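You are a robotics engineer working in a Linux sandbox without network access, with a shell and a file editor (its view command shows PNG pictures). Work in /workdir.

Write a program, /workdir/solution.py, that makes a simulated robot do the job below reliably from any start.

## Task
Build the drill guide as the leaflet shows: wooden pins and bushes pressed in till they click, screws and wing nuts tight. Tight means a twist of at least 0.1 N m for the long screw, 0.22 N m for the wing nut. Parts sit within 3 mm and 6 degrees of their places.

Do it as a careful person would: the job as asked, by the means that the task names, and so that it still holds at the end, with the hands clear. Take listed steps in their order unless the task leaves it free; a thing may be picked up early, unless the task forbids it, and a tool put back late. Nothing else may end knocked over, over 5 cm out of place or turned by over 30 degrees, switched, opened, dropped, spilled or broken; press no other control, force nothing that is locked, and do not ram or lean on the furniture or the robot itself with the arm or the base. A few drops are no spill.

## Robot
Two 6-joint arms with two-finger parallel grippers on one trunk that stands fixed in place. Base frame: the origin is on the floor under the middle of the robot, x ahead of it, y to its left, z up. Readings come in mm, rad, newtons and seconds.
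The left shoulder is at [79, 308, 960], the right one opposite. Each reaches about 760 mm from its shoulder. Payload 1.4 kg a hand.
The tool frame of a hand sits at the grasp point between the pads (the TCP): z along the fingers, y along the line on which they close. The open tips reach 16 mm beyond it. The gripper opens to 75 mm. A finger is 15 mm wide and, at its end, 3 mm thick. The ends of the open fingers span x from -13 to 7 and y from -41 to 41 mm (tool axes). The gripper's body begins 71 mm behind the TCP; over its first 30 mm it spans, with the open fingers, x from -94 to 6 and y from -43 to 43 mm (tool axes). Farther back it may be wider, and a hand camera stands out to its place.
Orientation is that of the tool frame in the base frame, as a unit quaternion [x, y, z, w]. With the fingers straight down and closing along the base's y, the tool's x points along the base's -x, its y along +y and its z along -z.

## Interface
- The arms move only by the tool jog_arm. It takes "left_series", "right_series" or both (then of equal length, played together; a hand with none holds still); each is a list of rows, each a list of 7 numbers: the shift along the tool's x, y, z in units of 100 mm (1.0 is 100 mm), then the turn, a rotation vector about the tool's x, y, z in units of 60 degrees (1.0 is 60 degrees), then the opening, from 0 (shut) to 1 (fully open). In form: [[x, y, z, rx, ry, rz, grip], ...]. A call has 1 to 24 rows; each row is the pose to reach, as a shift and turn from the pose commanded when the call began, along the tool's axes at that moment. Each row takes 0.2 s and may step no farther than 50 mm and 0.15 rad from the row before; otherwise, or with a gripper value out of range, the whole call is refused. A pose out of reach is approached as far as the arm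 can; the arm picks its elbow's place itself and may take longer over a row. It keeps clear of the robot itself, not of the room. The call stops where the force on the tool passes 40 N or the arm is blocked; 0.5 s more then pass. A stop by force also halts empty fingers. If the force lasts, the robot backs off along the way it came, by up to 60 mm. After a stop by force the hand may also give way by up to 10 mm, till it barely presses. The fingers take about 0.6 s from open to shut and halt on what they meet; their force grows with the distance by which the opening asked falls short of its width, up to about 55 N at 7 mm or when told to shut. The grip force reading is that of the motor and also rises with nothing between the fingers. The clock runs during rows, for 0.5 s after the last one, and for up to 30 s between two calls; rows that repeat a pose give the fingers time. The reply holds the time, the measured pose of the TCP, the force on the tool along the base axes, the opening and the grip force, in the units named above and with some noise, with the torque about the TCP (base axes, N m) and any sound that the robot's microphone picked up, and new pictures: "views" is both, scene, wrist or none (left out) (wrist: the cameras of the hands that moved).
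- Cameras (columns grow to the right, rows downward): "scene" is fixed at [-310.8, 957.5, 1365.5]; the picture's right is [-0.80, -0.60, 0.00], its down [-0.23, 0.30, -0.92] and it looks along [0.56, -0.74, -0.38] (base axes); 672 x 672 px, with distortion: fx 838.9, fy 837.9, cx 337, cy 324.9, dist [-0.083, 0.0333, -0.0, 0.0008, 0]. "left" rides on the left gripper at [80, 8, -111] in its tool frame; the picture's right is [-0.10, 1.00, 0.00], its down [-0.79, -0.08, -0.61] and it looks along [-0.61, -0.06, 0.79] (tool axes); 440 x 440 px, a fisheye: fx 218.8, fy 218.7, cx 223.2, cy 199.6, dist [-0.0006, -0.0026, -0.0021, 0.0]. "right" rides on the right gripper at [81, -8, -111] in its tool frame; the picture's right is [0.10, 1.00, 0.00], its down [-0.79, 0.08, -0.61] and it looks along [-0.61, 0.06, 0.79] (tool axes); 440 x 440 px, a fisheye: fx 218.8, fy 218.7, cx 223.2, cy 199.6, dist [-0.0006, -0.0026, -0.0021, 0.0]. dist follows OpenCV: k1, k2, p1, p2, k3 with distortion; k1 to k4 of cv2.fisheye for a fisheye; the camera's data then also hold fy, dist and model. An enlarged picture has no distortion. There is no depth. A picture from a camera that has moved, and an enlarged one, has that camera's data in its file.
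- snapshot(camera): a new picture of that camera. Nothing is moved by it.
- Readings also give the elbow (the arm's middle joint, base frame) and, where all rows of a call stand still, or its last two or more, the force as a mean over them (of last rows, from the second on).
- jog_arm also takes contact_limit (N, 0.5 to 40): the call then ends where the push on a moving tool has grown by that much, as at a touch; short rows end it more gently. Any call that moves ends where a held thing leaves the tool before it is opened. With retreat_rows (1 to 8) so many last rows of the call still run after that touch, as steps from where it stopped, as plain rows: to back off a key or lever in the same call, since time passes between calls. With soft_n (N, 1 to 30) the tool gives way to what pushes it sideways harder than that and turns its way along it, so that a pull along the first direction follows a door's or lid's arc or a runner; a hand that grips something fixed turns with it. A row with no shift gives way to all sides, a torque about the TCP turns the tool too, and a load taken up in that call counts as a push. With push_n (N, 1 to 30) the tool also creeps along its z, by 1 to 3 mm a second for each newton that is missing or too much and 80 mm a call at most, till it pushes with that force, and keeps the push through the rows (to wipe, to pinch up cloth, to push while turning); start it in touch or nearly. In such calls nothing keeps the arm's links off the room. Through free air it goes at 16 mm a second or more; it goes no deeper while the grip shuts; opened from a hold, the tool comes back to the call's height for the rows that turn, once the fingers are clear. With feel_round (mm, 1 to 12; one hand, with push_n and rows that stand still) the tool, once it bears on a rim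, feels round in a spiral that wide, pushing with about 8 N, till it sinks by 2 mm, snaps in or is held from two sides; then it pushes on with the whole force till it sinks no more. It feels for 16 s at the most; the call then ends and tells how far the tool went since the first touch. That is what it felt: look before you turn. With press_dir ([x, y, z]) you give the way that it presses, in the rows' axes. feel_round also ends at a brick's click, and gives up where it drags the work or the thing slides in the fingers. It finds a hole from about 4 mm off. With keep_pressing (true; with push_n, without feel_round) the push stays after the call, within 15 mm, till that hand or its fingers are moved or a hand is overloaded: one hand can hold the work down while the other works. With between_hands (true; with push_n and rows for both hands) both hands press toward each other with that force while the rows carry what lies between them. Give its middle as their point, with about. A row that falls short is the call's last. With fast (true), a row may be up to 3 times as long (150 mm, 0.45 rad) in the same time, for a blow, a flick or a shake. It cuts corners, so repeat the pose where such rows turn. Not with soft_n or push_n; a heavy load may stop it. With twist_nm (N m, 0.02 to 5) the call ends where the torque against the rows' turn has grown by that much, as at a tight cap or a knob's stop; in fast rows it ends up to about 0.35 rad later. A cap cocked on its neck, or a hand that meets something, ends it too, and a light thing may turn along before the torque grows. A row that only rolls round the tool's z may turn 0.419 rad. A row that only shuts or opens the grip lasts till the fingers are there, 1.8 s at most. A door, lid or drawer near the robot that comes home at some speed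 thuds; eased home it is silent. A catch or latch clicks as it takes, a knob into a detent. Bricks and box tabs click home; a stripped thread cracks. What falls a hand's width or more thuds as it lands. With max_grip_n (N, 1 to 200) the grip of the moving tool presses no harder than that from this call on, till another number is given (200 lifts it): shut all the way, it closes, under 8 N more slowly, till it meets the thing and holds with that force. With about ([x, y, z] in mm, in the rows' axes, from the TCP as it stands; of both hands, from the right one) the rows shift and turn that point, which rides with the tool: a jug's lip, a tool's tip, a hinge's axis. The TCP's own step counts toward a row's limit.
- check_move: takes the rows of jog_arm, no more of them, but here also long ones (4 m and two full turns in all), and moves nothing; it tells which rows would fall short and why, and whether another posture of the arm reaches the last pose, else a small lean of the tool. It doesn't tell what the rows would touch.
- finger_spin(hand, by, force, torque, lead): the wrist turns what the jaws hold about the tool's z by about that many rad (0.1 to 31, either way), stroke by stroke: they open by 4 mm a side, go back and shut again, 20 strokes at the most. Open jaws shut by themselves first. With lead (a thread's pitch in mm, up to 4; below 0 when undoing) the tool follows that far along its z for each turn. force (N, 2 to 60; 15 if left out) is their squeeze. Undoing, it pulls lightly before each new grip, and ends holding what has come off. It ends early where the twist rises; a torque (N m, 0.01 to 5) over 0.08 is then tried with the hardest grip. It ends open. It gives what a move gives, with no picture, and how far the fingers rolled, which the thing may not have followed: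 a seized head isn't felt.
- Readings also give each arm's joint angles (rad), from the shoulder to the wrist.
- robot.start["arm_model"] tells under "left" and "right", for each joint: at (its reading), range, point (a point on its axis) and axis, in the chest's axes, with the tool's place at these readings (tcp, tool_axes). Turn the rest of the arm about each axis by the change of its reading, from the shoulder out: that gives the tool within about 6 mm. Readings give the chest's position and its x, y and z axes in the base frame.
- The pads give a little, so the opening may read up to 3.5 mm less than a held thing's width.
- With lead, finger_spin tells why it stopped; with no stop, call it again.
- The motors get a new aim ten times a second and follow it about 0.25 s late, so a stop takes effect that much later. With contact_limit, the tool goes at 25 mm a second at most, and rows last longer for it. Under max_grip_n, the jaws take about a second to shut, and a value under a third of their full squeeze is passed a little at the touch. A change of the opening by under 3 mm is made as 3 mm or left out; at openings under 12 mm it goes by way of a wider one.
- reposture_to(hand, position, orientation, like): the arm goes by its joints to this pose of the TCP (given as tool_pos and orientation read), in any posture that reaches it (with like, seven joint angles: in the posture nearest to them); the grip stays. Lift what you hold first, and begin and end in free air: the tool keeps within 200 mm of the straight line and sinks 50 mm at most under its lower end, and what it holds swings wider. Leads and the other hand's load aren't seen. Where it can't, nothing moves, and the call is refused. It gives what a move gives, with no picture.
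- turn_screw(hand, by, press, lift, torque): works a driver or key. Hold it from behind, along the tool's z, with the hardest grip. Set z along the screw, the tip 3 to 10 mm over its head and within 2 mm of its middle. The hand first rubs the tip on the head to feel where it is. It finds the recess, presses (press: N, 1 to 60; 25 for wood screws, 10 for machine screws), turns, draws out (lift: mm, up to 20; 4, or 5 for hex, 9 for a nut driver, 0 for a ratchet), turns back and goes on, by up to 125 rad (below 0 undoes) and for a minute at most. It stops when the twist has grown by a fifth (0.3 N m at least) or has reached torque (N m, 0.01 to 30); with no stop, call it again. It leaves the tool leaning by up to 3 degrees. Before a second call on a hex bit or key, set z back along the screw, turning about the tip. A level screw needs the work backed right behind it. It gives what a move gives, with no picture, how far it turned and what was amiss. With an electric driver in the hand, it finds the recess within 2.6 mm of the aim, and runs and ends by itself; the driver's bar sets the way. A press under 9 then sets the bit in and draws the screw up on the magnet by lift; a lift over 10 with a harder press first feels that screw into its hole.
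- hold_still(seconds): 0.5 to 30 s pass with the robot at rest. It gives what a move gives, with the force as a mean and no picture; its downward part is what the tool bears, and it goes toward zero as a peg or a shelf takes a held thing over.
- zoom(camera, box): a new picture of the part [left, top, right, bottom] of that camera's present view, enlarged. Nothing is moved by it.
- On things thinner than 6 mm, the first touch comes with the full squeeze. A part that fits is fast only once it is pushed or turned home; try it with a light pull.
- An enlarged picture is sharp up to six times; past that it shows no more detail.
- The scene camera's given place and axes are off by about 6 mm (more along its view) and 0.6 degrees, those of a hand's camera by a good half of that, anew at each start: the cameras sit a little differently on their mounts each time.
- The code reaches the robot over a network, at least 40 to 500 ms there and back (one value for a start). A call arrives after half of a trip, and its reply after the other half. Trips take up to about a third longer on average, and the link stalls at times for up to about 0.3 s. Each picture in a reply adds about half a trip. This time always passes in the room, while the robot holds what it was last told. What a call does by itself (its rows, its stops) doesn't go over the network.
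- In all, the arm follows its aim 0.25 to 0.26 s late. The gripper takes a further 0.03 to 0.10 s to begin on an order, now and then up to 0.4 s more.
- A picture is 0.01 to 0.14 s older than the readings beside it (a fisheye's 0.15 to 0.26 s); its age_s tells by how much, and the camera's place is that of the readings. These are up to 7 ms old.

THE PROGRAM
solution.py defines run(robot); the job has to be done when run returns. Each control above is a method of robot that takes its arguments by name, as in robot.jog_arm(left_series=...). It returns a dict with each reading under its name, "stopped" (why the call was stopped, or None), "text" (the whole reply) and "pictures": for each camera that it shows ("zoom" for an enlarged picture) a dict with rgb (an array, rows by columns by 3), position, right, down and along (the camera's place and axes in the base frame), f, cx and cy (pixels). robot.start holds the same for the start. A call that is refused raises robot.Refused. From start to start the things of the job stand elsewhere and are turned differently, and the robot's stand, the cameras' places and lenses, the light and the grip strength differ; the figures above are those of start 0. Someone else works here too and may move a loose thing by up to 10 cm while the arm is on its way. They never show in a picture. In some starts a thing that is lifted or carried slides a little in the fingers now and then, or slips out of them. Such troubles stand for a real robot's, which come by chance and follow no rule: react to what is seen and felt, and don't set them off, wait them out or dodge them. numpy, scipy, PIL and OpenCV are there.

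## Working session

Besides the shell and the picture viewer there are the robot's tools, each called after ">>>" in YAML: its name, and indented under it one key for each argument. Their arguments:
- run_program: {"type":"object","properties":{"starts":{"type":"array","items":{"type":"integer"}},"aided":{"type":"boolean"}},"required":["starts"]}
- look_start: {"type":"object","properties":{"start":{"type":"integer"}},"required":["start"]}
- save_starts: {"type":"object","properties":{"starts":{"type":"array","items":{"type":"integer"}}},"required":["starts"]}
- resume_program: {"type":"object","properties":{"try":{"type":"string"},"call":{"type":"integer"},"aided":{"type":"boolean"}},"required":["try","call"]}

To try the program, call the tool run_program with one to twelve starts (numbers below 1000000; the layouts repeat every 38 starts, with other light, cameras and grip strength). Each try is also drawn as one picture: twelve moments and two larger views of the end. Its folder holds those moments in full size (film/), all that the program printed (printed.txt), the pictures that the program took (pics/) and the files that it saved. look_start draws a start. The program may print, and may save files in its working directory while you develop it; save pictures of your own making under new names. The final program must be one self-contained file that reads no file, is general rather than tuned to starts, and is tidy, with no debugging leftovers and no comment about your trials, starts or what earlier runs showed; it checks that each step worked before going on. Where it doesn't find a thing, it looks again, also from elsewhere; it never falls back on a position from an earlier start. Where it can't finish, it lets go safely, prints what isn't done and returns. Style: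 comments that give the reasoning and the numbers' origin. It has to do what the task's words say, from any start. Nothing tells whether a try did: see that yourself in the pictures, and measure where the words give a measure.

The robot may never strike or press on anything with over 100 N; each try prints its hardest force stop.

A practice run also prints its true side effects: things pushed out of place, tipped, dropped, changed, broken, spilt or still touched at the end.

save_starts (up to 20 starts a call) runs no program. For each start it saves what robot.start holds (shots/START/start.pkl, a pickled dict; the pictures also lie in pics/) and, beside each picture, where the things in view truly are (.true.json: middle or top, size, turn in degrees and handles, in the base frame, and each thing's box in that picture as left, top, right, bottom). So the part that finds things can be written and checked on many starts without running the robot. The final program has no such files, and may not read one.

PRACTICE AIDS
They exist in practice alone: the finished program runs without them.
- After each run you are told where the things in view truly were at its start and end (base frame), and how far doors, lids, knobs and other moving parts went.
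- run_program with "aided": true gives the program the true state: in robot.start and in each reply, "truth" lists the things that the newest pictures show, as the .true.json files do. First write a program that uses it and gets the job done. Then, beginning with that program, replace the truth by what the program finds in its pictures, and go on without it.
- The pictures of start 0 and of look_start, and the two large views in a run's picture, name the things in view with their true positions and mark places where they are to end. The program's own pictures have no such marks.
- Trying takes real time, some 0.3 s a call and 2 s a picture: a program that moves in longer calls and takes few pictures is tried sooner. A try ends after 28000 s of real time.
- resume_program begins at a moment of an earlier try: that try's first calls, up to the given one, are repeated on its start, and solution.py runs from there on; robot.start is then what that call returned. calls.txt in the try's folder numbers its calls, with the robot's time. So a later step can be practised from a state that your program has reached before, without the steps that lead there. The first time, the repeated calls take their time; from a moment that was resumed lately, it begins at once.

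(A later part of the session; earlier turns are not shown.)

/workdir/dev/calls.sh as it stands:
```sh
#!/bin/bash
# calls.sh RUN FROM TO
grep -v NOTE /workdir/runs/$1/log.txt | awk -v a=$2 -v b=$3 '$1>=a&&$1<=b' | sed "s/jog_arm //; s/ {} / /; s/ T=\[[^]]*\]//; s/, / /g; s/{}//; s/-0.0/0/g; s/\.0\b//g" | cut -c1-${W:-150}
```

```bash
cd /workdir && cat src/65_grasps* src/70_handling* src/80_staging*
```

```text
# ======================================================================================
# Choosing grasps
# ======================================================================================

# Where the pads take a part: the height on its axis, the axis along which they close, the
# width there, and how much worse that is than the first choice. A grip from end to end
# cannot set a part upright; it serves to fetch one that lies awkwardly. A washer that lies
# flat on the mat gets only the very ends of the pads.
BUSH_GRIPS = [(19, Y, 18, 0), (16, Y, 18, 0.2), (4.5, Y, 12, 1), (10.5, Z, 21, 3)]
GRIPS = {
    "pin": [(36, Y, 10, 0), (22, Y, 10, 1), (22, Z, 44, 3)],
    "blue bush": BUSH_GRIPS, "red bush": BUSH_GRIPS,
    "index pin": [(31, Y, 20, 0), (16, Y, 12, 2), (20.5, Z, 41, 4)],
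    "screw": [(26, Y, 6, 0), (20, Y, 6, 0.4), (39.5, Y, 11, 3), (21, Z, 42, 4)],
    "wing nut": [(16.5, Y, 38.4, 0), (5.75, Z, 11.5, 0)],
    "washer": [(1, Y, 24, 0), (2.8, Y, 24, 3)],
    "stop block": [(13, Y, 36, 0), (13, X, 49, 0.3)],
    "fence": [(12, X, 30, 0)], "plate": [(7.5, X, 50, 0)],
}
# Where on the pads (x and z of the tool), and how much worse: low parts get only a corner.
PADS = [(0, 10, 0), (0, 12.5, 0.3), (3, 13.5, 0.6), (-2.5, 13.5, 0.6), (4.3, 15, 1.2), (-3.5, 15, 1.2)]
LEANS = np.r_[-39:-27:3, -27:42:6, 42:57:3, 57, 63]
SKEWS = (-35, -18, 18, 35)  # degrees, for a part that no hand gets at squarely
SPINS = np.array([flat_pose(0, 0, 0, angle) for angle in np.radians(np.arange(0, 360, 15))])


def lean_of(T):
    return np.degrees(np.arctan2(-T[..., 2, 0], -T[..., 2, 2]))


def strain(arm, T):
    """How awkward tool poses (a stack) are; infinite where they are out of reach.

    At a lean of 15 degrees the fingertips are straight under the wrist, which suits pushing
    and turning. Near a joint's limit or a straight elbow the arm settles less exactly.
    """
    slack = arm.slack(T)
    cost = ((lean_of(T) - 15) / 30) ** 2 + np.minimum((T[..., 2, 1] / 0.3) ** 2, 3) + 3 * np.maximum(1 - slack / 0.45, 0) ** 2
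    return np.where(np.minimum(slack, arm.slack(pose(25 * Z) @ T)) > 0.04, cost, np.inf)


def fine_strain(arm, T):
    """As strain, for finding a hole: past 28 degrees of lean the camera sees its rim nearly edge on."""
    return 1.5 * strain(arm, T) + np.maximum(lean_of(T) - 28, 0) ** 2 / 40


def turning_strain(arm, T):
    """As fine_strain, for a hand that goes on to turn what it holds clockwise, by half a turn if it can."""
    later = [T.copy() for _ in range(4)]
    for i, turned in enumerate(later):
        turned[..., :3, :3] = turn(-Z * (i + 1) * np.pi / 4) @ T[..., :3, :3]
    return fine_strain(arm, T) + 2.5 * np.logical_or.accumulate([arm.slack(turned) < 0.08 for turned in later]).sum(0)


def ease(arm, points, measure=strain):
    """The least strain with which an arm gets its fingertips to each point."""
    tools = np.array([pose(axes=hand_axes(yaw, lean)) for yaw in range(-90, 91, 30) for lean in range(5, 56, 10)])
    tools = np.tile(tools, (len(points), 1, 1, 1))
    tools[..., :3, 3] = points[:, None] + 25 * Z
    return np.minimum(measure(arm, tools).min(1), 50)


def cramp(obstacles, arm, T, opening):
    """How tight it is round a hand that comes down to T. Its tips may get close to what is below."""
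    if obstacles.around(arm, T, opening) < 0.2:
        return np.inf
    room = min(obstacles.around(arm, shifted(T, height * Z), opening) for height in (3, 20))
    return 3 * max(1 - room / 3, 0) ** 2 if room > 0.2 else np.inf


def flips(kind, T):
    """The poses in which a part looks the same as at T, spins of round parts aside."""
    axes = {"stop block": (X, Y, Z), "fence": (Z,), "wing nut": (Z,), "pin": (Y,), "washer": (Y,)}.get(kind, ())
    return [T] + [T @ swung(np.eye(4), SOLIDS[kind].middle, np.pi * axis) for axis in axes]


def nearest_alike(kind, T, other):
    """Of the poses in which a part looks as at T, the one that is turned least from another."""
    if kind not in ROUND:
        return min(flips(kind, T), key=lambda A: gap(A, other)[1])
    T = max(flips(kind, T), key=lambda A: A[:3, 2] @ other[:3, 2])
    mix = T[:3, :2].T @ other[:3, :2]
    return T @ flat_pose(0, 0, 0, np.arctan2(mix[1, 0] - mix[0, 1], mix[0, 0] + mix[1, 1]))


class Places:
    """The poses in which a part may be put down, each with how much worse it is than the best."""

    def __init__(self, cell, thing, poses, costs=0.0, early=0.0, measure=strain, later=lambda i: 0.0):
        """early: the hand may let go that much (mm) before the part is down.

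        later: a further cost of the i-th pose that is too slow to be worked out for all of them.
        """
        self.poses, self.costs, self.later = np.array(poses), np.broadcast_to(costs, len(poses)), functools.cache(later)
        self.obstacles, self.early, self.strain = cell.obstacles(thing), early, measure
        self.beside = Obstacles([other for other in cell.things if other is not thing and other.kind not in SLABS], False)

    def bounds(self, arm, hold):
        """What each costs with this hold at the least, before the room round the hand is looked at."""
        return self.strain(arm, self.tools(hold)) + self.costs

    def tools(self, hold):
        return pose(Z * self.early) @ self.poses @ inverse(hold)

    def best(self, arm, hold, opening):
        """The cost and the pose of the best one for this hold, or infinity and None."""
        tools, best = self.tools(hold), (np.inf, None)
        order = np.nonzero(lowest_of_hand(tools, 0) > MAT - 2)[0]
        costs = np.full(len(tools), np.inf)
        costs[order] = self.strain(arm, tools[order]) + self.costs[order]
        order = np.argsort(costs)[:min(np.isfinite(costs).sum(), 300)]
        order = (i for i in order[self.obstacles.under_body(tools[order])] if np.isfinite(self.later(i)))
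        for i in itertools.islice(order, 20):
            if costs[i] >= best[0]:
                break
            T = tools[i]
            # The fingers may take a part up to 6 mm deeper than planned; their heels then come down on its neighbours.
            snug = self.beside.clearance(place(shifted(T, -6 * Z), finger_points(opening)), enough=2)
            cost = costs[i] + self.later(i) + cramp(self.obstacles, arm, T, opening) + min(2 - snug, 6)
            best = (cost, self.poses[i]) if cost < best[0] else best
        return best


class Grasp:
    """An arm, the pose of its tool and its opening, and the part's pose in the shut fingers."""

    def __init__(self, arm, T, opening, width, hold, cost):
        self.arm, self.pose, self.opening, self.width, self.hold, self.cost = arm, T, opening, width, hold, cost


def closing_frames(kind, T, axis):
    """The part's like poses whose closing axis is near enough to level, each with that axis."""
    frames = flips(kind, T)
    if kind in ROUND and 15 < tilt_of(T) < 165:  # it is the same at any roll
        frames = [A @ flat_pose(0, 0, 0, np.arctan(A[2, 1] / (A[2, 0] + 1e-9))) for A in frames]
    if kind in ROUND and axis is Y:
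        pairs = [(A @ spin, 1) for A in frames for spin in SPINS]
    else:
        pairs = itertools.product(frames, (1, -1))
    return [(A, sign * A[:3, :3] @ axis) for A, sign in pairs if abs(A[2, :3] @ axis) < 0.55]


def candidates(thing, skews):
    """All grasps of a part: tool poses, the part's poses once gripped, widths and costs.

    A skew is an angle by which the closing fingers turn the part on the mat.
    """
    rows = []
    leant = [(pose(axes=turn(-Y * np.radians(lean))) @ pose((-x, 0, -z)), cost) for lean in LEANS for x, z, cost in PADS]
    for (height, axis, width, cost), skew in itertools.product(GRIPS[thing.kind], skews):
        aligned = swung(thing.pose, place(thing.pose, Z * height), Z * np.radians(skew))
        for A, closing in closing_frames(thing.kind, aligned, axis):
            risk, above = abs(skew) / 8, np.eye(4)
            if thing.kind == "wing nut" and axis is Z:
                above = pose(-5 * Z)  # between the wings there is no room for a finger
            elif thing.kind == "wing nut" and tilt_of(A) > 45:
                # One wing lies on the floor. At half the nut's roll a finger gets there, but it may well roll on.
                closing, risk = unit(closing * (1, 1, 0.5)), risk + 10
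            across = unit(np.cross(closing, -Z))
            upright = pose(place(A, Z * height), np.c_[across, closing, np.cross(across, closing)]) @ above
            rows += [(upright @ offset, A, width, cost + worse + risk) for offset, worse in leant]
    return map(np.array, zip(*rows))


def lowest_of_hand(tools, widths, drop=0.0):
    """The height of the hand's lowest point for each tool pose. Its body may hang `drop` over an edge."""
    fingers = (tools[:, 2, :3] @ np.vstack(SHUT).T).min(1) - abs(tools[:, 2, 1]) * widths / 2
    body = (tools[:, 2, :3] @ np.vstack(HAND_PIECES + CAMERA_PIECES).T).min(1) - 5
    return tools[:, 2, 3] + np.minimum(fingers, body + drop)


def choose_grasp(cell, thing, places, skews=(0,)):
    """The best grasp with which a part can be both taken and put in one of the places, or None."""
    obstacles, itself = cell.obstacles(thing), Obstacles([thing], fixed=False)
    alone = Obstacles([Thing(thing.kind, np.eye(4))], fixed=False)
    tools, parts, widths, costs = candidates(thing, skews)
    floor = floor_at(cell, thing.middle[None], thing)[0]
    costs = np.where((lowest_of_hand(tools, widths, floor - TABLE) > floor) & obstacles.under_body(tools), costs, np.inf)
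    # After failures, a changing preference for some heading keeps the same grasp from being tried for ever.
    costs = costs + min(thing.failures, 2) * (1 + tools[:, :2, :2].sum(2) @ circle(0.7, 0, count=5)[2 * thing.failures % 5, :2])
    priors = np.array([costs + strain(arm, tools) for arm in cell.arms])
    best, least, placing = None, np.inf, {}
    for side, i in zip(*np.unravel_index(np.argsort(priors, None), priors.shape)):
        if priors[side, i] >= least:
            break
        arm, T, width, hold = cell.arms[side], tools[i], widths[i], inverse(tools[i]) @ parts[i]
        key = (side, *np.rint(hold[:3] * (20, 20, 20, 1)).flat)
        if key not in placing and alone.clearance(place(inverse(hold), finger_points(width + 1.5))) < 0.3:
            placing[key] = np.inf
        for extra, worse in ((10, 0), (6, 0.5), (22, 0.5), (34, 1)):
            cost, opening = priors[side, i] + worse, min(width + extra, 75)
            if cost + placing.get(key, 0) < least and itself.clearance(place(T, finger_points(opening))) > 2.4:
                cost += cramp(obstacles, arm, T, opening)
                if cost < least and key not in placing:
                    placing[key] = places.best(arm, hold, width + 6)[0]
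                if cost + placing.get(key, 0) < least:
                    least = cost + placing[key]
                    best = Grasp(arm, T, opening, width, hold, least)
    return best


# ======================================================================================
# Taking and putting
# ======================================================================================

HOVER = 22.0  # mm over a grasp: the fingers do not hide the part yet
TIP = np.array([2.0, 0, 17])  # in the tool's frame: what touches first at a usual lean
SURE = 0.33  # the bare mat bears a part's edges out to 0.25 at the most
SURE_SLAB = 0.48  # the mat's edge and grain can pass for the long sides of a slab
SLABS = ("board", "fence", "plate")


def slab_fit(solid, T, views, cover=(), reach=3.0, pivot=None):
    return fit(solid, T, views, freedom((3 * X, 3 * Y, 0.4 * Z), (0.02 * Z,)), reach, cover, pivot)


def look_at(cell, arm, thing):
    """Updates a part's pose from close by. False where it is not there."""
    if thing.kind in SLABS:
        view, cover = arm.snapshot(), neighbours(cell, thing, thing.middle)
        guesses = [thing.pose @ flat_pose(0, 0, 0, yaw) for yaw in np.radians((-3, -1.5, 0, 1.5, 3))]
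        T = search(thing.solid, guesses, [view], grid(8, 1.5), cover, most=200)[0]
        T, support = slab_fit(thing.solid, T, [view], cover)
    else:
        view = arm.close_up(place(thing.pose, thing.solid.corners), 12)
        T, support = recognise(cell, thing.kind, thing.middle, [view], view_grid(view, thing.middle, 9, 0.8, 0.55), thing)
    note("look", thing.kind, (view, thing.solid, T), support, place(T, thing.solid.middle) - thing.middle, tilt_of(T))
    found = support > (SURE_SLAB if thing.kind in ("fence", "plate") else SURE)
    if found:
        cell.move(thing, nearest_alike(thing.kind, T, thing.pose))
    return found


def come_down(arm, goal, floor):
    """Lowers the open hand to a grasp. Where a pad has to meet the part very low, it feels for the floor."""
    arm.follow(arm.line(shifted(goal, 4 * Z), 6))
    arm.trim(shifted(goal, 4 * Z), up=4.5)
    room = place(goal, finger_points(arm.opening))[:, 2].min() - floor
    pad = place(goal, 12 * Z)[2] - abs(goal[2, 1]) * arm.opening
    lower(arm, goal, room + 4 if pad - floor < 6.5 else 0, 1.8)
    if arm.bearing() - arm.free < 1.8:
        arm.trim(goal, 1.5, 1.8)
    elif np.hypot(*(goal - arm.pose())[:2, 3]) > 2:  # leaning fingers skid forward as they touch
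        level = arm.pose()[2, 3] - goal[2, 3] + 0.7
        arm.relax()
        arm.trim(shifted(goal, level * Z), 1.5, 1.5, 3)


def lower(arm, goal, depth, most, touching=False):
    """Goes down past `goal` by up to `depth`, holding its x and y, till something bears `most` N.

    Returns how far below the goal the tool has come. Unless it may be touching already, its
    first readings tell what force is read with nothing borne.
    """
    readings = [arm.bearing()]
    for _ in range(30):
        if not touching:
            arm.free = np.median(readings[:3])
        miss, load = goal[:3, 3] - arm.pose()[:3, 3], readings[-1] - arm.free
        sunk = miss[2] - FLEX * max(load, 0)
        note("lower", miss, load)
        if sunk > depth - 0.7 or load > most:
            break
        across = np.clip(miss * (0.7, 0.7, 0), -2, 2)
        # In free air a step of the aim goes straight down; in touch it has to be a straight force.
        stopped = (arm.nudge(push=min(1.5 + load / 3, 0.7 + most - load), wait=1) if load > 1.8
                   else arm.nudge(across - Z * min(depth - sunk + 0.5, 3.0 if sunk < 3 else 5.0), wait=1))
        if stopped:
            raise Trouble(f"the {arm.name} hand was stopped on its way down: {stopped}")
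        readings.append(arm.bearing())
    return sunk


def take(cell, thing, grasp):
    """Takes a part with a planned grasp. False where the part turns out to lie otherwise."""
    arm, expected = grasp.arm, thing.pose
    cell.travel(arm, shifted(grasp.pose, HOVER * Z), grasp.opening)
    if not look_at(cell, arm, thing):
        raise Lost(thing, "is not where it was seen")
    goal = thing.pose @ inverse(expected) @ grasp.pose
    if gap(goal, grasp.pose)[0] > 8 or gap(goal, grasp.pose)[1] > 0.12 or np.isinf(cramp(cell.obstacles(thing), arm, shifted(goal, 1.5 * Z), arm.opening)):
        return False
    come_down(arm, goal, floor_at(cell, thing.middle[None], thing)[0])
    before = arm.pose()
    # Shut in two steps, the fingers do not flick away a part that they have caught badly.
    width = arm.grip(grasp.width - 6)
    if arm.opening and width > grasp.width - 4:
        width = arm.grip(0)
    note("grip", width, grasp.width, (inverse(goal) @ before)[:3, 3], (inverse(before) @ arm.pose())[:3, 3])
    if not grasp.width - 4 < width < grasp.width + 2.5:
        thing.failures += 1
        let_go(cell, arm, grasp.opening)
        return False
    # The pads centre the part; along and across them it is where the hand came to rest.
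    arm.held, arm.hold = thing, pose((inverse(blend(before, arm.pose(), 0.5)) @ goal)[:3, 3] * (1, 0, 1)) @ grasp.hold
    arm.span, arm.taken_from = width, goal @ grasp.hold
    arm.rise(26)
    return True


def let_go(cell, arm, opening):
    """Opens the fingers and gets clear. If one is under the part, it is first drawn out like a spatula."""
    arm.relax()
    under = abs(arm.pose()[2, 1]) > 0.7
    arm.grip(arm.width() + 6 if under else opening)
    if arm.held:
        arm.held.pose, arm.held = arm.pose() @ arm.hold, None
    if under:
        arm.follow([shifted(arm.pose(), unit(arm.pose()[:3, 2] * (1, 1, 0)) * -way) for way in range(4, 25, 4)])
    arm.rise(HOVER - 2)


def put_down(cell, arm, target, opening):
    """Sets the held part down on a level top, by touch. One that has slipped may hang lower than is known."""
    thing = arm.held
    doubt = 14 * thing.lost
    cell.travel(arm, shifted(target @ inverse(arm.hold), (10 + doubt) * Z))
    if not thing.lost:
        look_in_hand(arm, arm.snapshot() if thing.kind in SLABS else arm.close_up(place(arm.pose() @ arm.hold, thing.solid.corners), 12))
    goal = target @ inverse(arm.hold)
    arm.follow(arm.line(shifted(goal, (4 + doubt) * Z), 3))
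    lower(arm, goal, 10 + doubt, 2.2 + WEIGHTS.get(thing.kind, 0))
    let_go(cell, arm, opening)
    if thing.kind in RIGHTS_ITSELF and tilt_of(thing.pose) < 35:
        thing.pose = swung(thing.pose, thing.pose[:3, 3], unit(np.cross(thing.pose[:3, 2], Z)) * np.radians(tilt_of(thing.pose)))
    thing.pose = let_down(cell, thing.kind, thing.pose, thing)


def look_in_hand(arm, view, afresh=True):
    """Updates the hold from a picture.

    afresh: the part has been carried, so it may have slid down or turned between the pads.
    """
    solid, T = arm.held.solid, view.tool @ arm.hold
    closing, pad = view.tool[:3, 1], place(view.tool, 11 * Z)
    level = unit(np.cross(closing, Z))
    # Seen end on, a part hardly shows its tilt: fit after fit would let that drift if it were left as free.
    shifts, tilt = ((2 * Z, 2.5 * unit(pad - view.eye)), 0.015) if afresh else ((), 0.004)
    free = freedom((*shifts, 0.6 * level, 0.5 * closing), (tilt * closing, tilt * level, 0.02 * Z))
    guesses = [(T, 0)]
    if afresh:
        # Of the slides between the pads that look alike, the likeliest: 3 mm up or down are as likely as 1.4 mm level.
        upward = unit(np.cross(place(T, solid.middle) - view.eye, closing))
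        slide = 3 ** 2 * upward[2] * Z + 1.4 ** 2 * (upward @ level) * level
        slides = np.array([up * slide / np.sqrt(slide @ upward) + side * closing
                           for up in np.arange(-2.4, 2.5, 0.16) for side in (-1, -0.5, 0, 0.5, 1)])
        guesses += [(search(solid, [swung(T, pad, closing * angle)], [view], slides, most=200)[0], 0.02 + 0.6 * abs(angle))
                    for angle in (0, -0.06, 0.06, -0.13, 0.13)]
    fits = [(*fit(solid, guess, [view], free, 1.2 if afresh else 0.6, pivot=pad), doubt) for guess, doubt in guesses]
    T, support, _ = max(fits, key=lambda result: result[1] - result[2])
    note("in hand", arm.held.kind, (view, solid, T), support, (T - view.tool @ arm.hold)[:3, 3], np.degrees(turn_vector(inverse(arm.hold) @ inverse(view.tool) @ T)))
    if support < 0.25:
        raise Lost(arm.held, "does not sit in the fingers as it was taken")
    arm.hold = inverse(view.tool) @ T


# ======================================================================================
# Getting a part into a hand that can build it in
# ======================================================================================

# Tilts (degrees) from which a part settles upright when it is let go: at most 60 % of what would tip it.
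RIGHTS_ITSELF = {"wing nut": (0, -14, 14, -28, 28), "blue bush": (0, -7, 7), "red bush": (0, -7, 7)}


def free_spots(cell, thing):
    """Places for a small part on the mat or on the board's near strip, and how crowded or risky each is."""
    board = cell.board
    pieces = [place(other.pose, part) for other in cell.things if other is not thing for part in other.solid.parts
              if part is not board.solid.parts[0]] + FURNITURE + cell.lane
    on_mat = block(np.arange(MAT_X[0] + 45, 600, 25), np.arange(MAT_Y[0] + 60, MAT_Y[1] - 30, 25), (MAT,))
    on_board = place(board.pose, block((-38,), np.arange(-100, 101, 25), (21,)))
    rooms = read_plan(distance_plan(pieces + board.pieces), on_mat), read_plan(distance_plan(pieces), on_board)
    points, room = np.vstack([on_mat, on_board]), np.concatenate(rooms) - thing.solid.radius
    brink = np.maximum(1 - (points[:, 0] - MAT_X[0]) / 100, 0)  # what rolls off the table is gone for good
    return points[room > 8], (2 * np.maximum(1 - room / 40, 0) ** 2 + 4 * brink ** 2)[room > 8]


def upright_stands(cell, thing, seat):
    """Places where a part may stand and wait, each costed by how easily it then gets to its seat."""
    points, crowding = free_spots(cell, thing)
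    goal = seat.poses(cell)[:1, :3, 3]
    costs = crowding + np.min([ease(arm, points) + ease(arm, goal, fine_strain) for arm in cell.arms], 0)
    good = np.argsort(costs)[:60]
    poses, totals = [], []
    for tilt, yaw in itertools.product(RIGHTS_ITSELF.get(thing.kind, (0,)), range(0, 360, 30)):
        T = resting(cell, thing.kind, points[0], tilt, yaw, thing)
        poses += [shifted(T, point - points[0]) for point in points[good]]
        totals += list(costs[good] + abs(tilt) / 12)
    return Places(cell, thing, poses, totals, early=1.5 * (thing.kind == "wing nut"))


def lying_stands(cell, thing, places):
    """Places where a part may lie and wait, each costed by the grasp that then takes it to `places`.

    Its heading matters: a block has to end square to the fence, and a part that is to end
    upright has to be taken with the hand leaning far over.
    """
    points, crowding = free_spots(cell, thing)
    shape = resting(cell, thing.kind, Z * TABLE, {"screw": 86, "stop block": 0}.get(thing.kind, 90), 0, thing)
    moves = np.array([flat_pose(*(point - Z * TABLE), yaw) for point in points for yaw in np.arange(24) * np.pi / 12])
    tools, parts, widths, costs = candidates(Thing(thing.kind, shape), (0,))
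    usable = np.nonzero((costs < 0.7) & (lowest_of_hand(tools, widths) > TABLE + 0.3))[0]
    onward = []
    for arm in cell.arms:
        holds = [(i, inverse(tools[i]) @ parts[i]) for i in usable]
        holds.sort(key=lambda pair: costs[pair[0]] + places.bounds(arm, pair[1]).min())
        options = ((arm, i, costs[i] + places.best(arm, hold, widths[i] + 6)[0]) for i, hold in holds[:80])
        onward += itertools.islice((option for option in options if np.isfinite(option[2])), 8)
    if not onward:
        return None
    totals = np.array([np.where(places.obstacles.under_body(moves @ tools[i]), cost + strain(arm, moves @ tools[i]), np.inf)
                       for arm, i, cost in onward]) + np.repeat(crowding, 24)
    fetching = np.min([ease(arm, points) + ease(arm, thing.middle[None]) for arm in cell.arms], 0)
    good = np.argsort(totals.min(0) + np.repeat(fetching, 24))[:500]

    def later(n):
        k = good[n // 2]
        arm, i, _ = onward[totals[:, k].argmin()]
        return cramp(places.obstacles, arm, moves[k] @ tools[i], widths[i] + 10)

    # Rolled over it lies the same, but can be put there from another hold.
    poses = [moves[k] @ shape @ flat_pose(0, 0, 0, roll) for k in good for roll in (0, np.pi)]
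    return Places(cell, thing, poses, np.repeat(totals.min(0)[good], 2), later=later)


def stands_aside(cell, thing, lying, early=2):
    """Places for a part that is only to be out of the way: upright if that can be, else as in the pose `lying`."""
    points, crowding = free_spots(cell, thing)
    costs = crowding + np.min([ease(arm, points) + ease(arm, thing.middle[None]) for arm in cell.arms], 0)
    good, poses, totals = np.argsort(costs)[:25], [], []
    upright = [] if thing.kind in ("pin", "screw") else [(np.eye(4), 0)]
    for (T, cost), spin in itertools.product(upright + [(lying, 3)], SPINS[::2]):
        T = let_down(cell, thing.kind, pose(points[0], spin[:3, :3] @ T[:3, :3]) @ pose(-thing.solid.middle), thing)
        poses += [shifted(T, point - points[0]) for point in points[good]]
        totals += list(costs[good] + cost)
    return Places(cell, thing, poses, totals, early=early)


def set_aside(cell, arm):
    """Puts the held part down wherever its hold allows, if need be from a few mm up. A slab goes back to where it lay."""
    thing, target = arm.held, None
    thing.pose = arm.pose() @ arm.hold
    for early in (2, 8, 20):
        if target is None and thing.kind not in SLABS:
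            target = stands_aside(cell, thing, arm.taken_from, early).best(arm, arm.hold, arm.width() + 6)[1]
    try:
        put_down(cell, arm, arm.taken_from if target is None else target, arm.width() + 10)
    except NoWay:  # then it is left on whatever is below it
        lower(arm, arm.pose(), 140, 2.2 + WEIGHTS.get(thing.kind, 0))
        let_go(cell, arm, arm.width() + 10)
        thing.lost = True


def move_to(cell, thing, places):
    """Takes a part and puts it down in one of the places. False where no hand can do that."""
    for _ in range(6):
        grasp = choose_grasp(cell, thing, places) or choose_grasp(cell, thing, places, SKEWS)
        if grasp is None:
            return False
        if take(cell, thing, grasp):
            put_down(cell, grasp.arm, places.best(grasp.arm, grasp.hold, grasp.width + 6)[1], grasp.width + 10)
            thing.failures = 0
            if not look_at(cell, grasp.arm, thing):
                raise Lost(thing, "does not lie as it was put down")
            return True
    raise Trouble(f"the {thing.kind} could not be taken")


def free_up(cell, thing):
    """For a part that cannot be got any farther: moves it as it lies, or else a neighbour that hems it in."""
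    room = distance_plan(thing.pieces)
    near = sorted((other for other in cell.loose() if read_plan(room, other.middle) < 70), key=lambda other: read_plan(room, other.middle))
    for other in near:
        if move_to(cell, other, stands_aside(cell, other, other.pose)):
            break


def plan(cell, thing, seat, moves, skews=(0,)):
    """The next move of a part: a grasp, its places, and whether they are the seat. None if there is none.

    moves: how often it has been put down already. Each time makes another one less welcome.
    """
    options, bother = [], 2.5 + 3 * moves - 2 * thing.failures

    def consider(places, extra, last=False):
        grasp = places and choose_grasp(cell, thing, places, skews)
        if grasp:
            options.append((grasp.cost + extra, grasp, places, last))

    def wanting(level):
        return not options or min(option[0] for option in options) > level

    places = seat.places(cell, thing)
    consider(places, 0, last=True)
    if thing.kind not in SLABS + ("screw", "stop block") and wanting(bother):
        places = upright_stands(cell, thing, seat)
        consider(places, bother)
        bother += 2.5
    if thing.kind not in SLABS + ("washer",) and wanting(bother + 5):
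        consider(lying_stands(cell, thing, places), bother)
    note("plan", thing.kind, thing.middle, round(tilt_of(thing.pose)), [(round(float(o[0]), 1), o[1].arm.name[0], round(lean_of(o[1].pose)), o[3]) for o in options])
    return min(options, key=lambda option: option[0])[1:] if options else None


def deliver(cell, thing, seat):
    """Brings a part, by as many moves as it takes, into the fingers that will set it in.

    Returns that arm, and the pose in which it can best set the part in.
    """
    moves = 0
    for _ in range(12):
        step = plan(cell, thing, seat, moves) or plan(cell, thing, seat, moves, SKEWS)
        if step is None:
            free_up(cell, thing)
            step = plan(cell, thing, seat, moves)
        if step is None:
            thing.failures += 1
            raise Trouble(f"no hand gets the {thing.kind} at {thing.middle.round()} to its seat")
        grasp, places, last = step
        if take(cell, thing, grasp):
            arm = grasp.arm
            target = places.best(arm, arm.hold, grasp.width + 6)[1] if last else None
            if target is None:
                target = places.best(arm, grasp.hold, grasp.width + 6)[1]
            if last:
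                return arm, target
            put_down(cell, arm, target, grasp.width + 12)
            moves, thing.failures = moves + 1, 0
    raise Trouble(f"the {thing.kind} could not be taken")
```

```bash
cd /workdir && W=600 dev/calls.sh 074_start1 1515 1521; for s in 1 3 6 7 8 9 10 11 12 13 15 19; do stat -c '%y %n' runs/074_start$s/log.txt; done
```

```text
1515 r n=11 [14.2 106.9 48 0.7 -1.9 -3.1 0] -> t=2668.3 p=[312.5 -15.7 810.4] F=[-1.5 -0.3 4.4] w=9.2/55.1 {'right hand out of reach approached as far as the arm can': "row 7 (row 7: the arm would meet the robot's body; short by 8 mm and 0 rad)" "right joints allow a turn about the tool's z of": [0.873 0]}
1516 reposture_to r n=0  {'hand': 'right' 'position': [312.5 -15.7 810.4] 'orientation': [0.615 -0.591 0.295 -0.43] 'like': [1.241 0.592 0 2.403 -0.637 2.443 -0.75]} -> t=2669.2 p=[312.4 -15.6 810.2] F=[-0.2 1.2 -1.2] w=9.2/55.1 
1517 r n=5 [4.3 32.6 17.2 0.3 -0.4 0 0] -> t=2670 p=[312.2 -15.4 810.2] F=[-0.1 0.3 0.3] w=9.2/54.9 {'right hand out of reach approached as far as the arm can': "row 1 (row 1: the arm would meet the robot's body; short by 12 mm and 0 rad)" "right joints allow a turn about the tool's z of": [0.873 0]}
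1518 reposture_to r n=0  {'hand': 'right' 'position': [312.2 -15.4 810.2] 'orientation': [0.616 -0.59 0.295 -0.43] 'like': [1.241 0.593 0 2.403 -0.639 2.443 -0.752]} -> t=2670.8 p=[312 -15.2 810.2] F=[0 -0.4 0.3] w=9.2/55.3 
1519 r n=5 [4.7 32.4 17.5 0.3 -0.3 0 0] -> t=2671.8 p=[312 -15.2 810.2] F=[-0.8 0.6 0.8] w=9.2/54.9 {'right hand out of reach approached as far as the arm can': "row 1 (row 1: the arm would meet the robot's body; short by 13 mm and 0 rad)" "right joints allow a turn about the tool's z of": [0.873 0]}
1520 reposture_to r n=0  {'hand': 'right' 'position': [312 -15.2 810.2] 'orientation': [0.616 -0.59 0.295 -0.43] 'like': [1.243 0.593 0 2.403 -0.639 2.443 -0.752]} -> t=2672.6 p=[312 -15.2 810.2] F=[0.9 -0.1 -0.3] w=9.2/55.3 
1521 r n=11 [-4.7 -32.7 -16.8 0 0.1 -0.1 0] -> t=2675.4 p=[312.5 -17.6 844.8] F=[0.4 0 -1.7] w=9.2/55.8 {"right joints allow a turn about the tool's z of": [0.873 -0.698]}
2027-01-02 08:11:52.928630093 +0000 runs/074_start1/log.txt
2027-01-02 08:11:07.675387731 +0000 runs/074_start3/log.txt
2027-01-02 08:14:34.882428960 +0000 runs/074_start6/log.txt
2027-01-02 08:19:08.739583557 +0000 runs/074_start7/log.txt
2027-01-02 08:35:35.066567647 +0000 runs/074_start8/log.txt
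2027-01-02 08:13:31.365033246 +0000 runs/074_start9/log.txt
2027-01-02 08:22:16.234085892 +0000 runs/074_start10/log.txt
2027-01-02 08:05:32.517508219 +0000 runs/074_start11/log.txt
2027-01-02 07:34:00.560968027 +0000 runs/074_start12/log.txt
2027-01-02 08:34:52.703995722 +0000 runs/074_start13/log.txt
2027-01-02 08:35:30.961573951 +0000 runs/074_start15/log.txt
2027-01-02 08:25:30.342717512 +0000 runs/074_start19/log.txt
```

```bash
cd /workdir && cat src/75_seating* src/78_turning*
```

```text
# ======================================================================================
# Setting a part into its seat
# ======================================================================================

class Seat:
    """Where a part belongs, in the board's frame.

    travel: how far it goes down after it has met the rim of its hole, or the top of its peg.
    caught: from that depth on it cannot tip out any more. early: how much sooner than at the
    bottom the hand may let go.
    """

    def __init__(self, kind, position, travel, caught, early, push=6):
        self.kind, self.local, self.travel, self.caught, self.early = kind, pose(position), travel, caught, early
        self.push, self.entered, self.depth = push, 3.5 if kind in SLABS else 1.3, travel - early + 2

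    def poses(self, cell):
        """All poses in which the part is right."""
        T = cell.board.pose @ self.local
        return T @ SPINS if self.kind in ROUND or self.kind == "wing nut" else np.array(flips(self.kind, T))

    def places(self, cell, thing):
        return Places(cell, thing, self.poses(cell), early=self.early,
                      measure=turning_strain if self.kind == "wing nut" else fine_strain)


# The leaflet's steps 2 to 10, in its order.
SEATS = ([Seat("pin", (40, y, 9), 12, 5, 2, 14) for y in (48, -48)]
         + [Seat("fence", (40, 0, 21), 32, 8, 1, 8), Seat("plate", (30, 0, 41), 12, 5, 1, 9)]
         + [Seat("screw", (40, y, 15), 38, 8, 24) for y in (80, -80)]
         + [Seat("red bush" if i % 2 else "blue bush", (17, 96 - 32 * i, 43), 10, 5, 0) for i in range(7)]
         + [Seat("stop block", (-0.4, y, 21), 29, 6, 1) for y in (155, -155)]
         + [Seat("washer", (0, y, 41), 9, 3, 4) for y in (155, -155)]
         + [Seat("wing nut", (0, y, 43), 7, 1.5, 3) for y in (155, -155)]
         + [Seat("index pin", (41, 0, 43), 10, 4, 2)])
ON_PLATE = ("screw", "blue bush", "red bush", "index pin")


def sight_work(cell, kind, views, point, reach=7.0):
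    """Fits what a part of this kind is set onto; the whole work is moved with it.

    Only what is rigid with the part's seat is fitted; all else just hides things.
    Its height is left as it is: the arm knows that better than a picture's scale tells it.
    Returns how well the pictures bear the fit out.
    """
    rigid = ("plate",) if kind in ON_PLATE else ("board", "pin", "fence")
    members = [thing for thing in cell.things if thing.kind in rigid and (thing.seat or thing.kind == "board")]
    solid = Solid.joined([(thing.solid, inverse(members[0].pose) @ thing.pose) for thing in members])
    solid.middle = place(inverse(members[0].pose), point)
    arm = views[0].arm
    if arm.held:
        arm.held.pose = views[0].tool @ arm.hold
    cover = [(thing.solid, thing.pose) for thing in cell.things if thing not in members
             and np.linalg.norm(thing.middle - point) < thing.solid.radius + 90]
    T = search(solid, [members[0].pose], views, view_grid(views[-1], point, reach, reach / 8, 0), cover, most=200)[0]
    T, support = fit(solid, T, views, freedom((3 * X, 3 * Y), (0.012 * Z,)), max(reach / 4, 0.8), cover)
    note("work", kind, (views[-1], solid, T), support, place(T, solid.middle) - point, np.degrees(heading(T[:3, 0])))
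    if support > 0.45:
        cell.move(members[0], T)
    return support


class Setting:
    """A held part on its way into its seat, where it is to lie in the pose `target`."""

    SPOTS = grid(4, 0.4)

    def __init__(self, cell, arm, seat, target):
        self.cell, self.arm, self.seat, self.thing = cell, arm, seat, arm.held
        self.board = cell.board
        self.local = inverse(self.board.pose) @ target
        self.touch = 2.2 + WEIGHTS.get(seat.kind, 0)  # N
        self.felt = np.zeros(3)  # by so much a touch has shown the pictures to be off
        self.tried = np.zeros((0, 3))  # where, beside the hole as it is seen, the part has come down
        self.lead = 0.5 * unit((target[:3, 3] - arm.base()) * (1, 1, 0))  # how far from its aim it lands

    def entry(self):
        """The part's pose where it meets the rim of its hole, or the top of its peg."""
        return shifted(self.board.pose @ self.local, self.seat.travel * Z)

    def mouth(self):
        """The tool's pose for that."""
        return shifted(self.entry() @ inverse(self.arm.hold), self.felt)

    def likeliest_spot(self):
        """The hole is within some 1.5 mm of where it is seen, and mostly takes a part that lands within 1 mm."""
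        def near(points):
            return np.exp(-0.5 * ((self.SPOTS[:, None] - points) ** 2).sum(-1))

        belief = np.exp(-0.5 * (self.SPOTS ** 2).sum(1) / 1.5 ** 2) * (1 - 0.8 * near(self.tried)).prod(1)
        return self.SPOTS[(near(self.SPOTS) @ belief).argmax()]

    def picture(self):
        return self.arm.close_up(place(self.arm.pose() @ self.arm.hold, self.thing.solid.corners), 16)

    def first_look(self, offset):
        self.cell.travel(self.arm, shifted(self.mouth(), offset))
        views = [self.arm.snapshot()] + ([] if self.thing.kind in SLABS else [self.picture()])
        look_in_hand(self.arm, views[-1])
        if sight_work(self.cell, self.thing.kind, views, self.entry()[:3, 3]) < 0.6 and seek_work(self.cell, views[:1]) > 8:
            raise Trouble("the board is not where it was seen")

    def feel_level(self):
        """Sets the part down beside its seat, to learn where along the camera's ray it is held.

        One camera cannot tell a part that is lower from one that is nearer; a touch can.
        """
        arm, obstacles = self.arm, self.cell.obstacles()
        # Only across the ray is the part's place sure enough for it to miss the hole.
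        across = unit(np.cross((self.entry() - self.mouth() @ arm.eye())[:3, 3], Z))
        aside = max(6 * across, -6 * across, key=lambda v: obstacles.around(arm, shifted(self.mouth(), v), arm.width()))
        self.first_look(14 * Z + aside)
        beside = shifted(self.mouth(), aside)
        arm.follow(arm.line(shifted(beside, 6 * Z), 6))
        arm.trim(shifted(beside, 6 * Z), 1.5, 5)
        depth = lower(arm, beside, 10, self.touch)
        ray = (beside @ arm.hold - beside @ arm.eye())[:3, 3]
        note("felt", depth, arm.bearing() - arm.free)
        if depth < -7:
            raise Lost(self.thing, "touches sooner than it could as it was taken")
        self.felt = self.felt - ray / ray[2] * depth

    def try_mouth(self, spot):
        """Comes down on the seat from just above. Returns where it lands, and how deep it goes at a light touch."""
        arm = self.arm
        if self.thing.kind in SLABS:
            # A slab would hide the pins, so it is looked at on their near side.
            self.first_look(12 * Z - 42 * self.board.pose[:3, 0])
            arm.follow(arm.line(shifted(self.mouth(), 8 * Z), 8))
        else:
            arm.follow([shifted(arm.pose(), 4 * Z), shifted(self.mouth(), 4 * Z)])
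            view = self.picture()
            look_in_hand(arm, view, afresh=False)
            sight_work(self.cell, self.thing.kind, [view], self.entry()[:3, 3], 3)
        aim = shifted(self.mouth(), spot - self.lead)
        arm.trim(shifted(aim, 4 * Z), 0.7, 5, 3)
        depth = lower(arm, aim, self.seat.depth, self.touch)
        landed = (arm.pose() - self.mouth())[:3, 3] * (1, 1, 0)
        note("hop", (arm.pose() - self.mouth())[:3, 3], depth, spot, self.lead)
        self.tried = np.vstack([self.tried, landed])
        self.lead = np.clip(self.lead + 0.6 * (landed - spot), -2.5, 2.5)
        return shifted(self.mouth(), landed), depth

    def catch_thread(self):
        """Turns a nut on the stud's end under a light push, then tries it with a light pull."""
        arm, start, obstacles = self.arm, self.arm.pose(), self.cell.obstacles()
        stroke = [swung(start, (start @ arm.hold)[:3, 3], -Z * np.radians(STEP * i)) for i in range(24)]
        stroke[1:] = itertools.takewhile(lambda T: arm.slack(T) > 0.05 and obstacles.around(arm, T, 40) > 0, stroke[1:])
        arm.send([arm.aim_for(T, push=3) for T in stroke], twist_nm=0.4)
        end = arm.pose()
        arm.follow([shifted(end, height * Z) for height in (3, 6, 9)])  # 9 mm pull with about 3 N
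        note("caught", len(stroke), (end - start)[:3, 3], (arm.pose() - end)[:3, 3], arm.bearing() - arm.free, (self.picture(),))
        if arm.pose()[2, 3] < end[2, 3] + 4:
            arm.follow([end])
            return True
        arm.follow([shifted(T, 9 * Z) for T in stroke[::-1]])
        return False

    def set_in(self):
        """Returns whether the part has gone in so far that it cannot tip out.

        The arm is too soft to slide a part to its hole (it sticks, then jumps), so each try
        comes from above.
        """
        if self.thing.kind not in SLABS:
            self.feel_level()
        for attempt in range(6):
            hole, depth = self.try_mouth(self.likeliest_spot() if attempt else np.zeros(3))
            if self.thing.kind == "wing nut":
                if self.catch_thread():
                    return True
                continue
            if depth > self.seat.entered:
                depth = lower(self.arm, hole, self.seat.depth, self.seat.push, touching=True)
                note("pushed", (self.arm.pose() - self.mouth())[:3, 3], depth, (self.picture(),))
            if self.seat.entered < depth < self.seat.caught:
                self.arm.wiggle(5, 9)
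                depth = lower(self.arm, hole, self.seat.depth, self.seat.push, touching=True)
                note("wiggled", (self.arm.pose() - self.mouth())[:3, 3], depth, (self.picture(),))
            if depth > self.seat.caught:
                return True
        self.arm.rise(12)
        return False


def reach_for(cell, point, tip, opening, *without, onward=0 * Z):
    """The arm, and its pose, that most easily puts a point of the tool on a point of the bench and moves on from there."""
    obstacles, best = cell.obstacles(*without), (np.inf, None, None)
    axes = [hand_axes(yaw, lean) for yaw in range(-120, 121, 15) for lean in range(-15, 61, 5)]
    tools = np.array([pose(point - R @ tip, R) for R in axes])
    for arm in cell.arms:
        costs = (strain(arm, tools) + strain(arm, pose(onward) @ tools)) / 2
        for i in np.argsort(costs)[:60]:
            if costs[i] < best[0]:
                best = min(best, (costs[i] + cramp(obstacles, arm, tools[i], opening), arm, tools[i]), key=lambda b: b[0])
    if best[1] is None:
        raise Trouble(f"no hand gets at the place {point.round()}")
    return best[1:]


def measure(cell, arm, thing):
    """How high (mm) a part stands over its seat, and how well the picture shows it there."""
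    board, seat = cell.board, thing.seat
    local = inverse(board.pose) @ nearest_alike(thing.kind, board.pose @ seat.local, thing.pose)
    view = arm.snapshot() if thing.kind in SLABS else arm.close_up(place(board.pose @ local, thing.solid.corners), 14)
    sight_work(cell, thing.kind, [view], place(board.pose @ local, seat.travel * Z))
    home, cover = board.pose @ local, neighbours(cell, thing, thing.middle)
    turns = np.radians(np.arange(-90, 90, 7.5) if thing.kind == "wing nut" else [0])
    T = search(thing.solid, [home @ flat_pose(0, 0, 0, yaw) for yaw in turns], [view], np.outer(np.arange(-2, seat.travel + 1, 0.4), Z), cover, most=200)[0]
    free = freedom((3 * Z, 0.3 * X, 0.3 * Y), (0.02 * X, 0.02 * Y, 0.05 * Z))
    T, support = fit(thing.solid, T, [view], free, 1, cover, pivot=home[:3, 3] + seat.travel * Z)
    note("high", thing.kind, (view, thing.solid, T), support, (T - home)[:3, 3])
    if support > SURE:
        thing.pose = T
    return (thing.pose - home)[2, 3], support


def press(cell, thing, force):
    """Presses on a part's top with the fingertips, till it clicks or bears `force`. Returns its height then."""
    # The tips stand either side of a bush's bore and of a stud.
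    opening, tip = {"blue bush": 9, "red bush": 9, "stop block": 14, "washer": 14}.get(thing.kind, 0), TIP

    def top():
        return place(thing.pose, thing.solid.high[2] * Z)

    arm, T = reach_for(cell, top(), tip, opening, thing)
    cell.travel(arm, shifted(T, 12 * Z), 24)
    measure(cell, arm, thing)
    arm.grip(opening)
    T = shifted(T, top() - place(T, tip))
    arm.follow(arm.line(shifted(T, 3 * Z), 4))
    arm.trim(shifted(T, 3 * Z), 1.0, 5)
    lower(arm, T, 8, 2.2)
    arm.heard = ""
    for _ in range(16):
        load = arm.bearing() - arm.free
        note("push", (arm.pose() - T)[:3, 3], load)
        # The robot stops a push at 40 N, but a quarter of a second late: a last quick step gets past that.
        step = force + 1.5 - load if load > 28 else min(4, force + 1.5 - load)
        if "snap" in arm.heard or load > force or arm.nudge(push=step, rows=2, wait=0):
            break
    note("pressed", (arm.close_up([top(), top() - 20 * Z], 16),))
    arm.follow([blend(arm.pose(), shifted(T, 12 * Z), share) for share in (0.3, 0.6, 1)])
    arm.grip(24)
    thing.clicked = "snap" in arm.heard
    return measure(cell, arm, thing)[0]


# ======================================================================================
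# Turning screws and nuts
# ======================================================================================

STEP = 7.5  # degrees of a stroke per row: half a turn is one call


def stroke_for(cell, thing, centre, opening, span, tip=TIP):
    """The arm and the tool poses of an easy clockwise stroke of the fingertips round a point.

    The more the hand leans, the farther it reaches, but the less of its pads is on the part.
    """
    obstacles, best = cell.obstacles(thing), (-np.inf, None, None)
    for arm, lean in itertools.product(cell.arms, (10, 16, 22, 28)):
        tools = np.array([pose(centre - R @ tip, R) for R in (hand_axes(yaw, lean) for yaw in np.arange(200, -200, -STEP))])
        slacks = arm.slack(tools)
        free = [slack > 0.08 and obstacles.around(arm, shifted(T, 3 * Z), opening) > 0.2 for T, slack in zip(tools, slacks)]
        for first in range(len(tools)):
            count = min((free[first:] + [False]).index(False), round(span / STEP) + 1)
            worth = count - lean + 10 * min(slacks[first:first + count].min(initial=1), 0.3)
            if count > 5 and worth > best[0]:
                best = worth, arm, tools[first:first + count]
    if best[1] is None:
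        raise Trouble(f"no hand can turn the {thing.kind}")
    return best[1:]


def pivot_of(start, end):
    """The upright axis round which one pose has turned into another."""
    motion = end @ inverse(start)
    return np.r_[np.linalg.solve(np.eye(2) - motion[:2, :2], motion[:2, 3] + motion[:2, 2] * start[2, 3]), 0]


def tighten_screw(cell, thing):
    """Turns a screw by its head, with the fingertips on the plate, till it will go no farther.

    The pads slip on the head at about 0.14 N m. That is over the twist that is asked and
    does the thread no harm, so the screw is tight once strokes meet 0.1 N m near their start.
    """
    under_head = place(cell.board.pose @ thing.seat.local, 38 * Z)
    arm, tools = stroke_for(cell, thing, under_head, 20, 160)
    cell.travel(arm, shifted(tools[0], 20 * Z), 24)
    measure(cell, arm, thing)
    axis = place(cell.board.pose @ thing.seat.local, 38 * Z)
    tools = pose(axis - under_head) @ tools
    arm.opening = 20
    arm.follow(arm.line(shifted(tools[0], 7 * Z), 5))
    arm.trim(shifted(tools[0], 7 * Z), up=4)
    tools = pose(-Z * lower(arm, tools[0], 5, 1.8)) @ tools
    drift, stops = np.zeros(3), 0
    for _ in range(26):  # the thread takes six turns
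        pressed = pose(drift - 1.5 * Z) @ tools
        if arm.grip(0) < 2:
            break
        start = arm.pose()
        stopped = arm.follow(pressed[1:], wait=0, twist_nm=0.1)
        reached = int(np.argmin([gap(arm.pose(), T)[1] for T in tools]))
        note("stroke", arm.width(), reached, drift, (start - tools[0])[:3, 3], (arm.pose() - tools[reached])[:3, 3], arm.bearing(), bool(stopped))
        if arm.width() < 2:
            break
        stops = stops + 1 if stopped and reached < 6 and arm.width() > 8 else 0  # the head reads 9.3 mm
        if stopped:
            arm.follow(pressed[reached:reached + 4])
        elif reached > 11:  # the head has led the hand round its true axis
            drift = np.clip(drift + 0.6 * (pivot_of(start, arm.pose()) - axis * (1, 1, 0) - drift), -3, 3)
        if stops == 3:
            break
        arm.grip(20)
        first = shifted(tools[0], drift)
        arm.follow([*(pose(drift - 1.5 * Z) @ tools)[reached:0:-2], shifted(first, -1.5 * Z)], fast=True)
        arm.trim(first, 1.5, 9, 2)
        if arm.pose()[2, 3] > first[2, 3] + 1:
            lower(arm, first, 0.5, 1.8)
    arm.grip(20)
    arm.rise(20)
    return stops == 3 and measure(cell, arm, thing)[0] < 2


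def tighten_nut(cell, thing):
    """Turns a wing nut down till it takes about 0.45 N m, twice what is asked.

    The fingers shut on the hub and drive the wings with their edges, which they meet 25 degrees
    past square. Where the hand cannot go back so far, shutting them turns the nut on by itself.
    """
    board, tip = cell.board, np.array([-1.0, 0, 17])
    centre = place(board.pose @ thing.seat.local, 5 * Z)
    arm, tools = stroke_for(cell, thing, centre, 48, 180, tip)
    span, first = STEP * (len(tools) - 1), shifted(tools[0], -centre)

    def tool(angle, height):
        axis = place(board.pose @ thing.seat.local, (5 + height) * Z)
        return swung(shifted(first, axis), axis, -Z * np.radians(angle))

    def sweep(start, end, height):
        return [tool(angle, height) for angle in np.linspace(start, end, int(np.ceil(abs(end - start) / STEP)) + 2)[1:]]

    def turned(T):
        return (np.degrees(heading(first[:3, 1]) - heading(T[:3, 1])) + 90) % 360 - 90

    cell.travel(arm, tool(0, 26), 50)
    for _ in range(20):  # the thread takes five turns
        height, support = measure(cell, arm, thing)
        if support < SURE:
            raise Trouble("the wing nut does not show on its stud")
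        angle = np.clip((turned(thing.pose) + 110 + 45) % 180 - 45, 0, span)
        arm.follow(sweep(0, angle, height + 5))
        arm.trim(tool(angle, height), 1.2, 2, 3)
        width = arm.grip(0)
        arm.follow(sweep(angle, span, height - 0.5), wait=1, twist_nm=0.3)
        start = angle  # DEV
        angle = turned(arm.pose())
        while arm.twist() < 0.58 and angle < span - 3:  # the roll joint's friction is 0.1 N m of that
            angle += 6
            arm.follow([tool(angle, height - 0.5)])
        tight = arm.twist() >= 0.58
        note("stroke", height, support, start, width, angle, (arm.pose() - tool(angle, height))[:3, 3], arm.bearing(), arm.twist(), arm.read("ft_torque")[2], arm.width())
        arm.follow([arm.pose()])
        arm.grip(50)
        if tight:
            break
        arm.follow(sweep(turned(arm.pose()), 0, height + 8)[::-2][::-1], fast=True)
    arm.rise(26)
    return tight and measure(cell, arm, thing)[0] < 2
```

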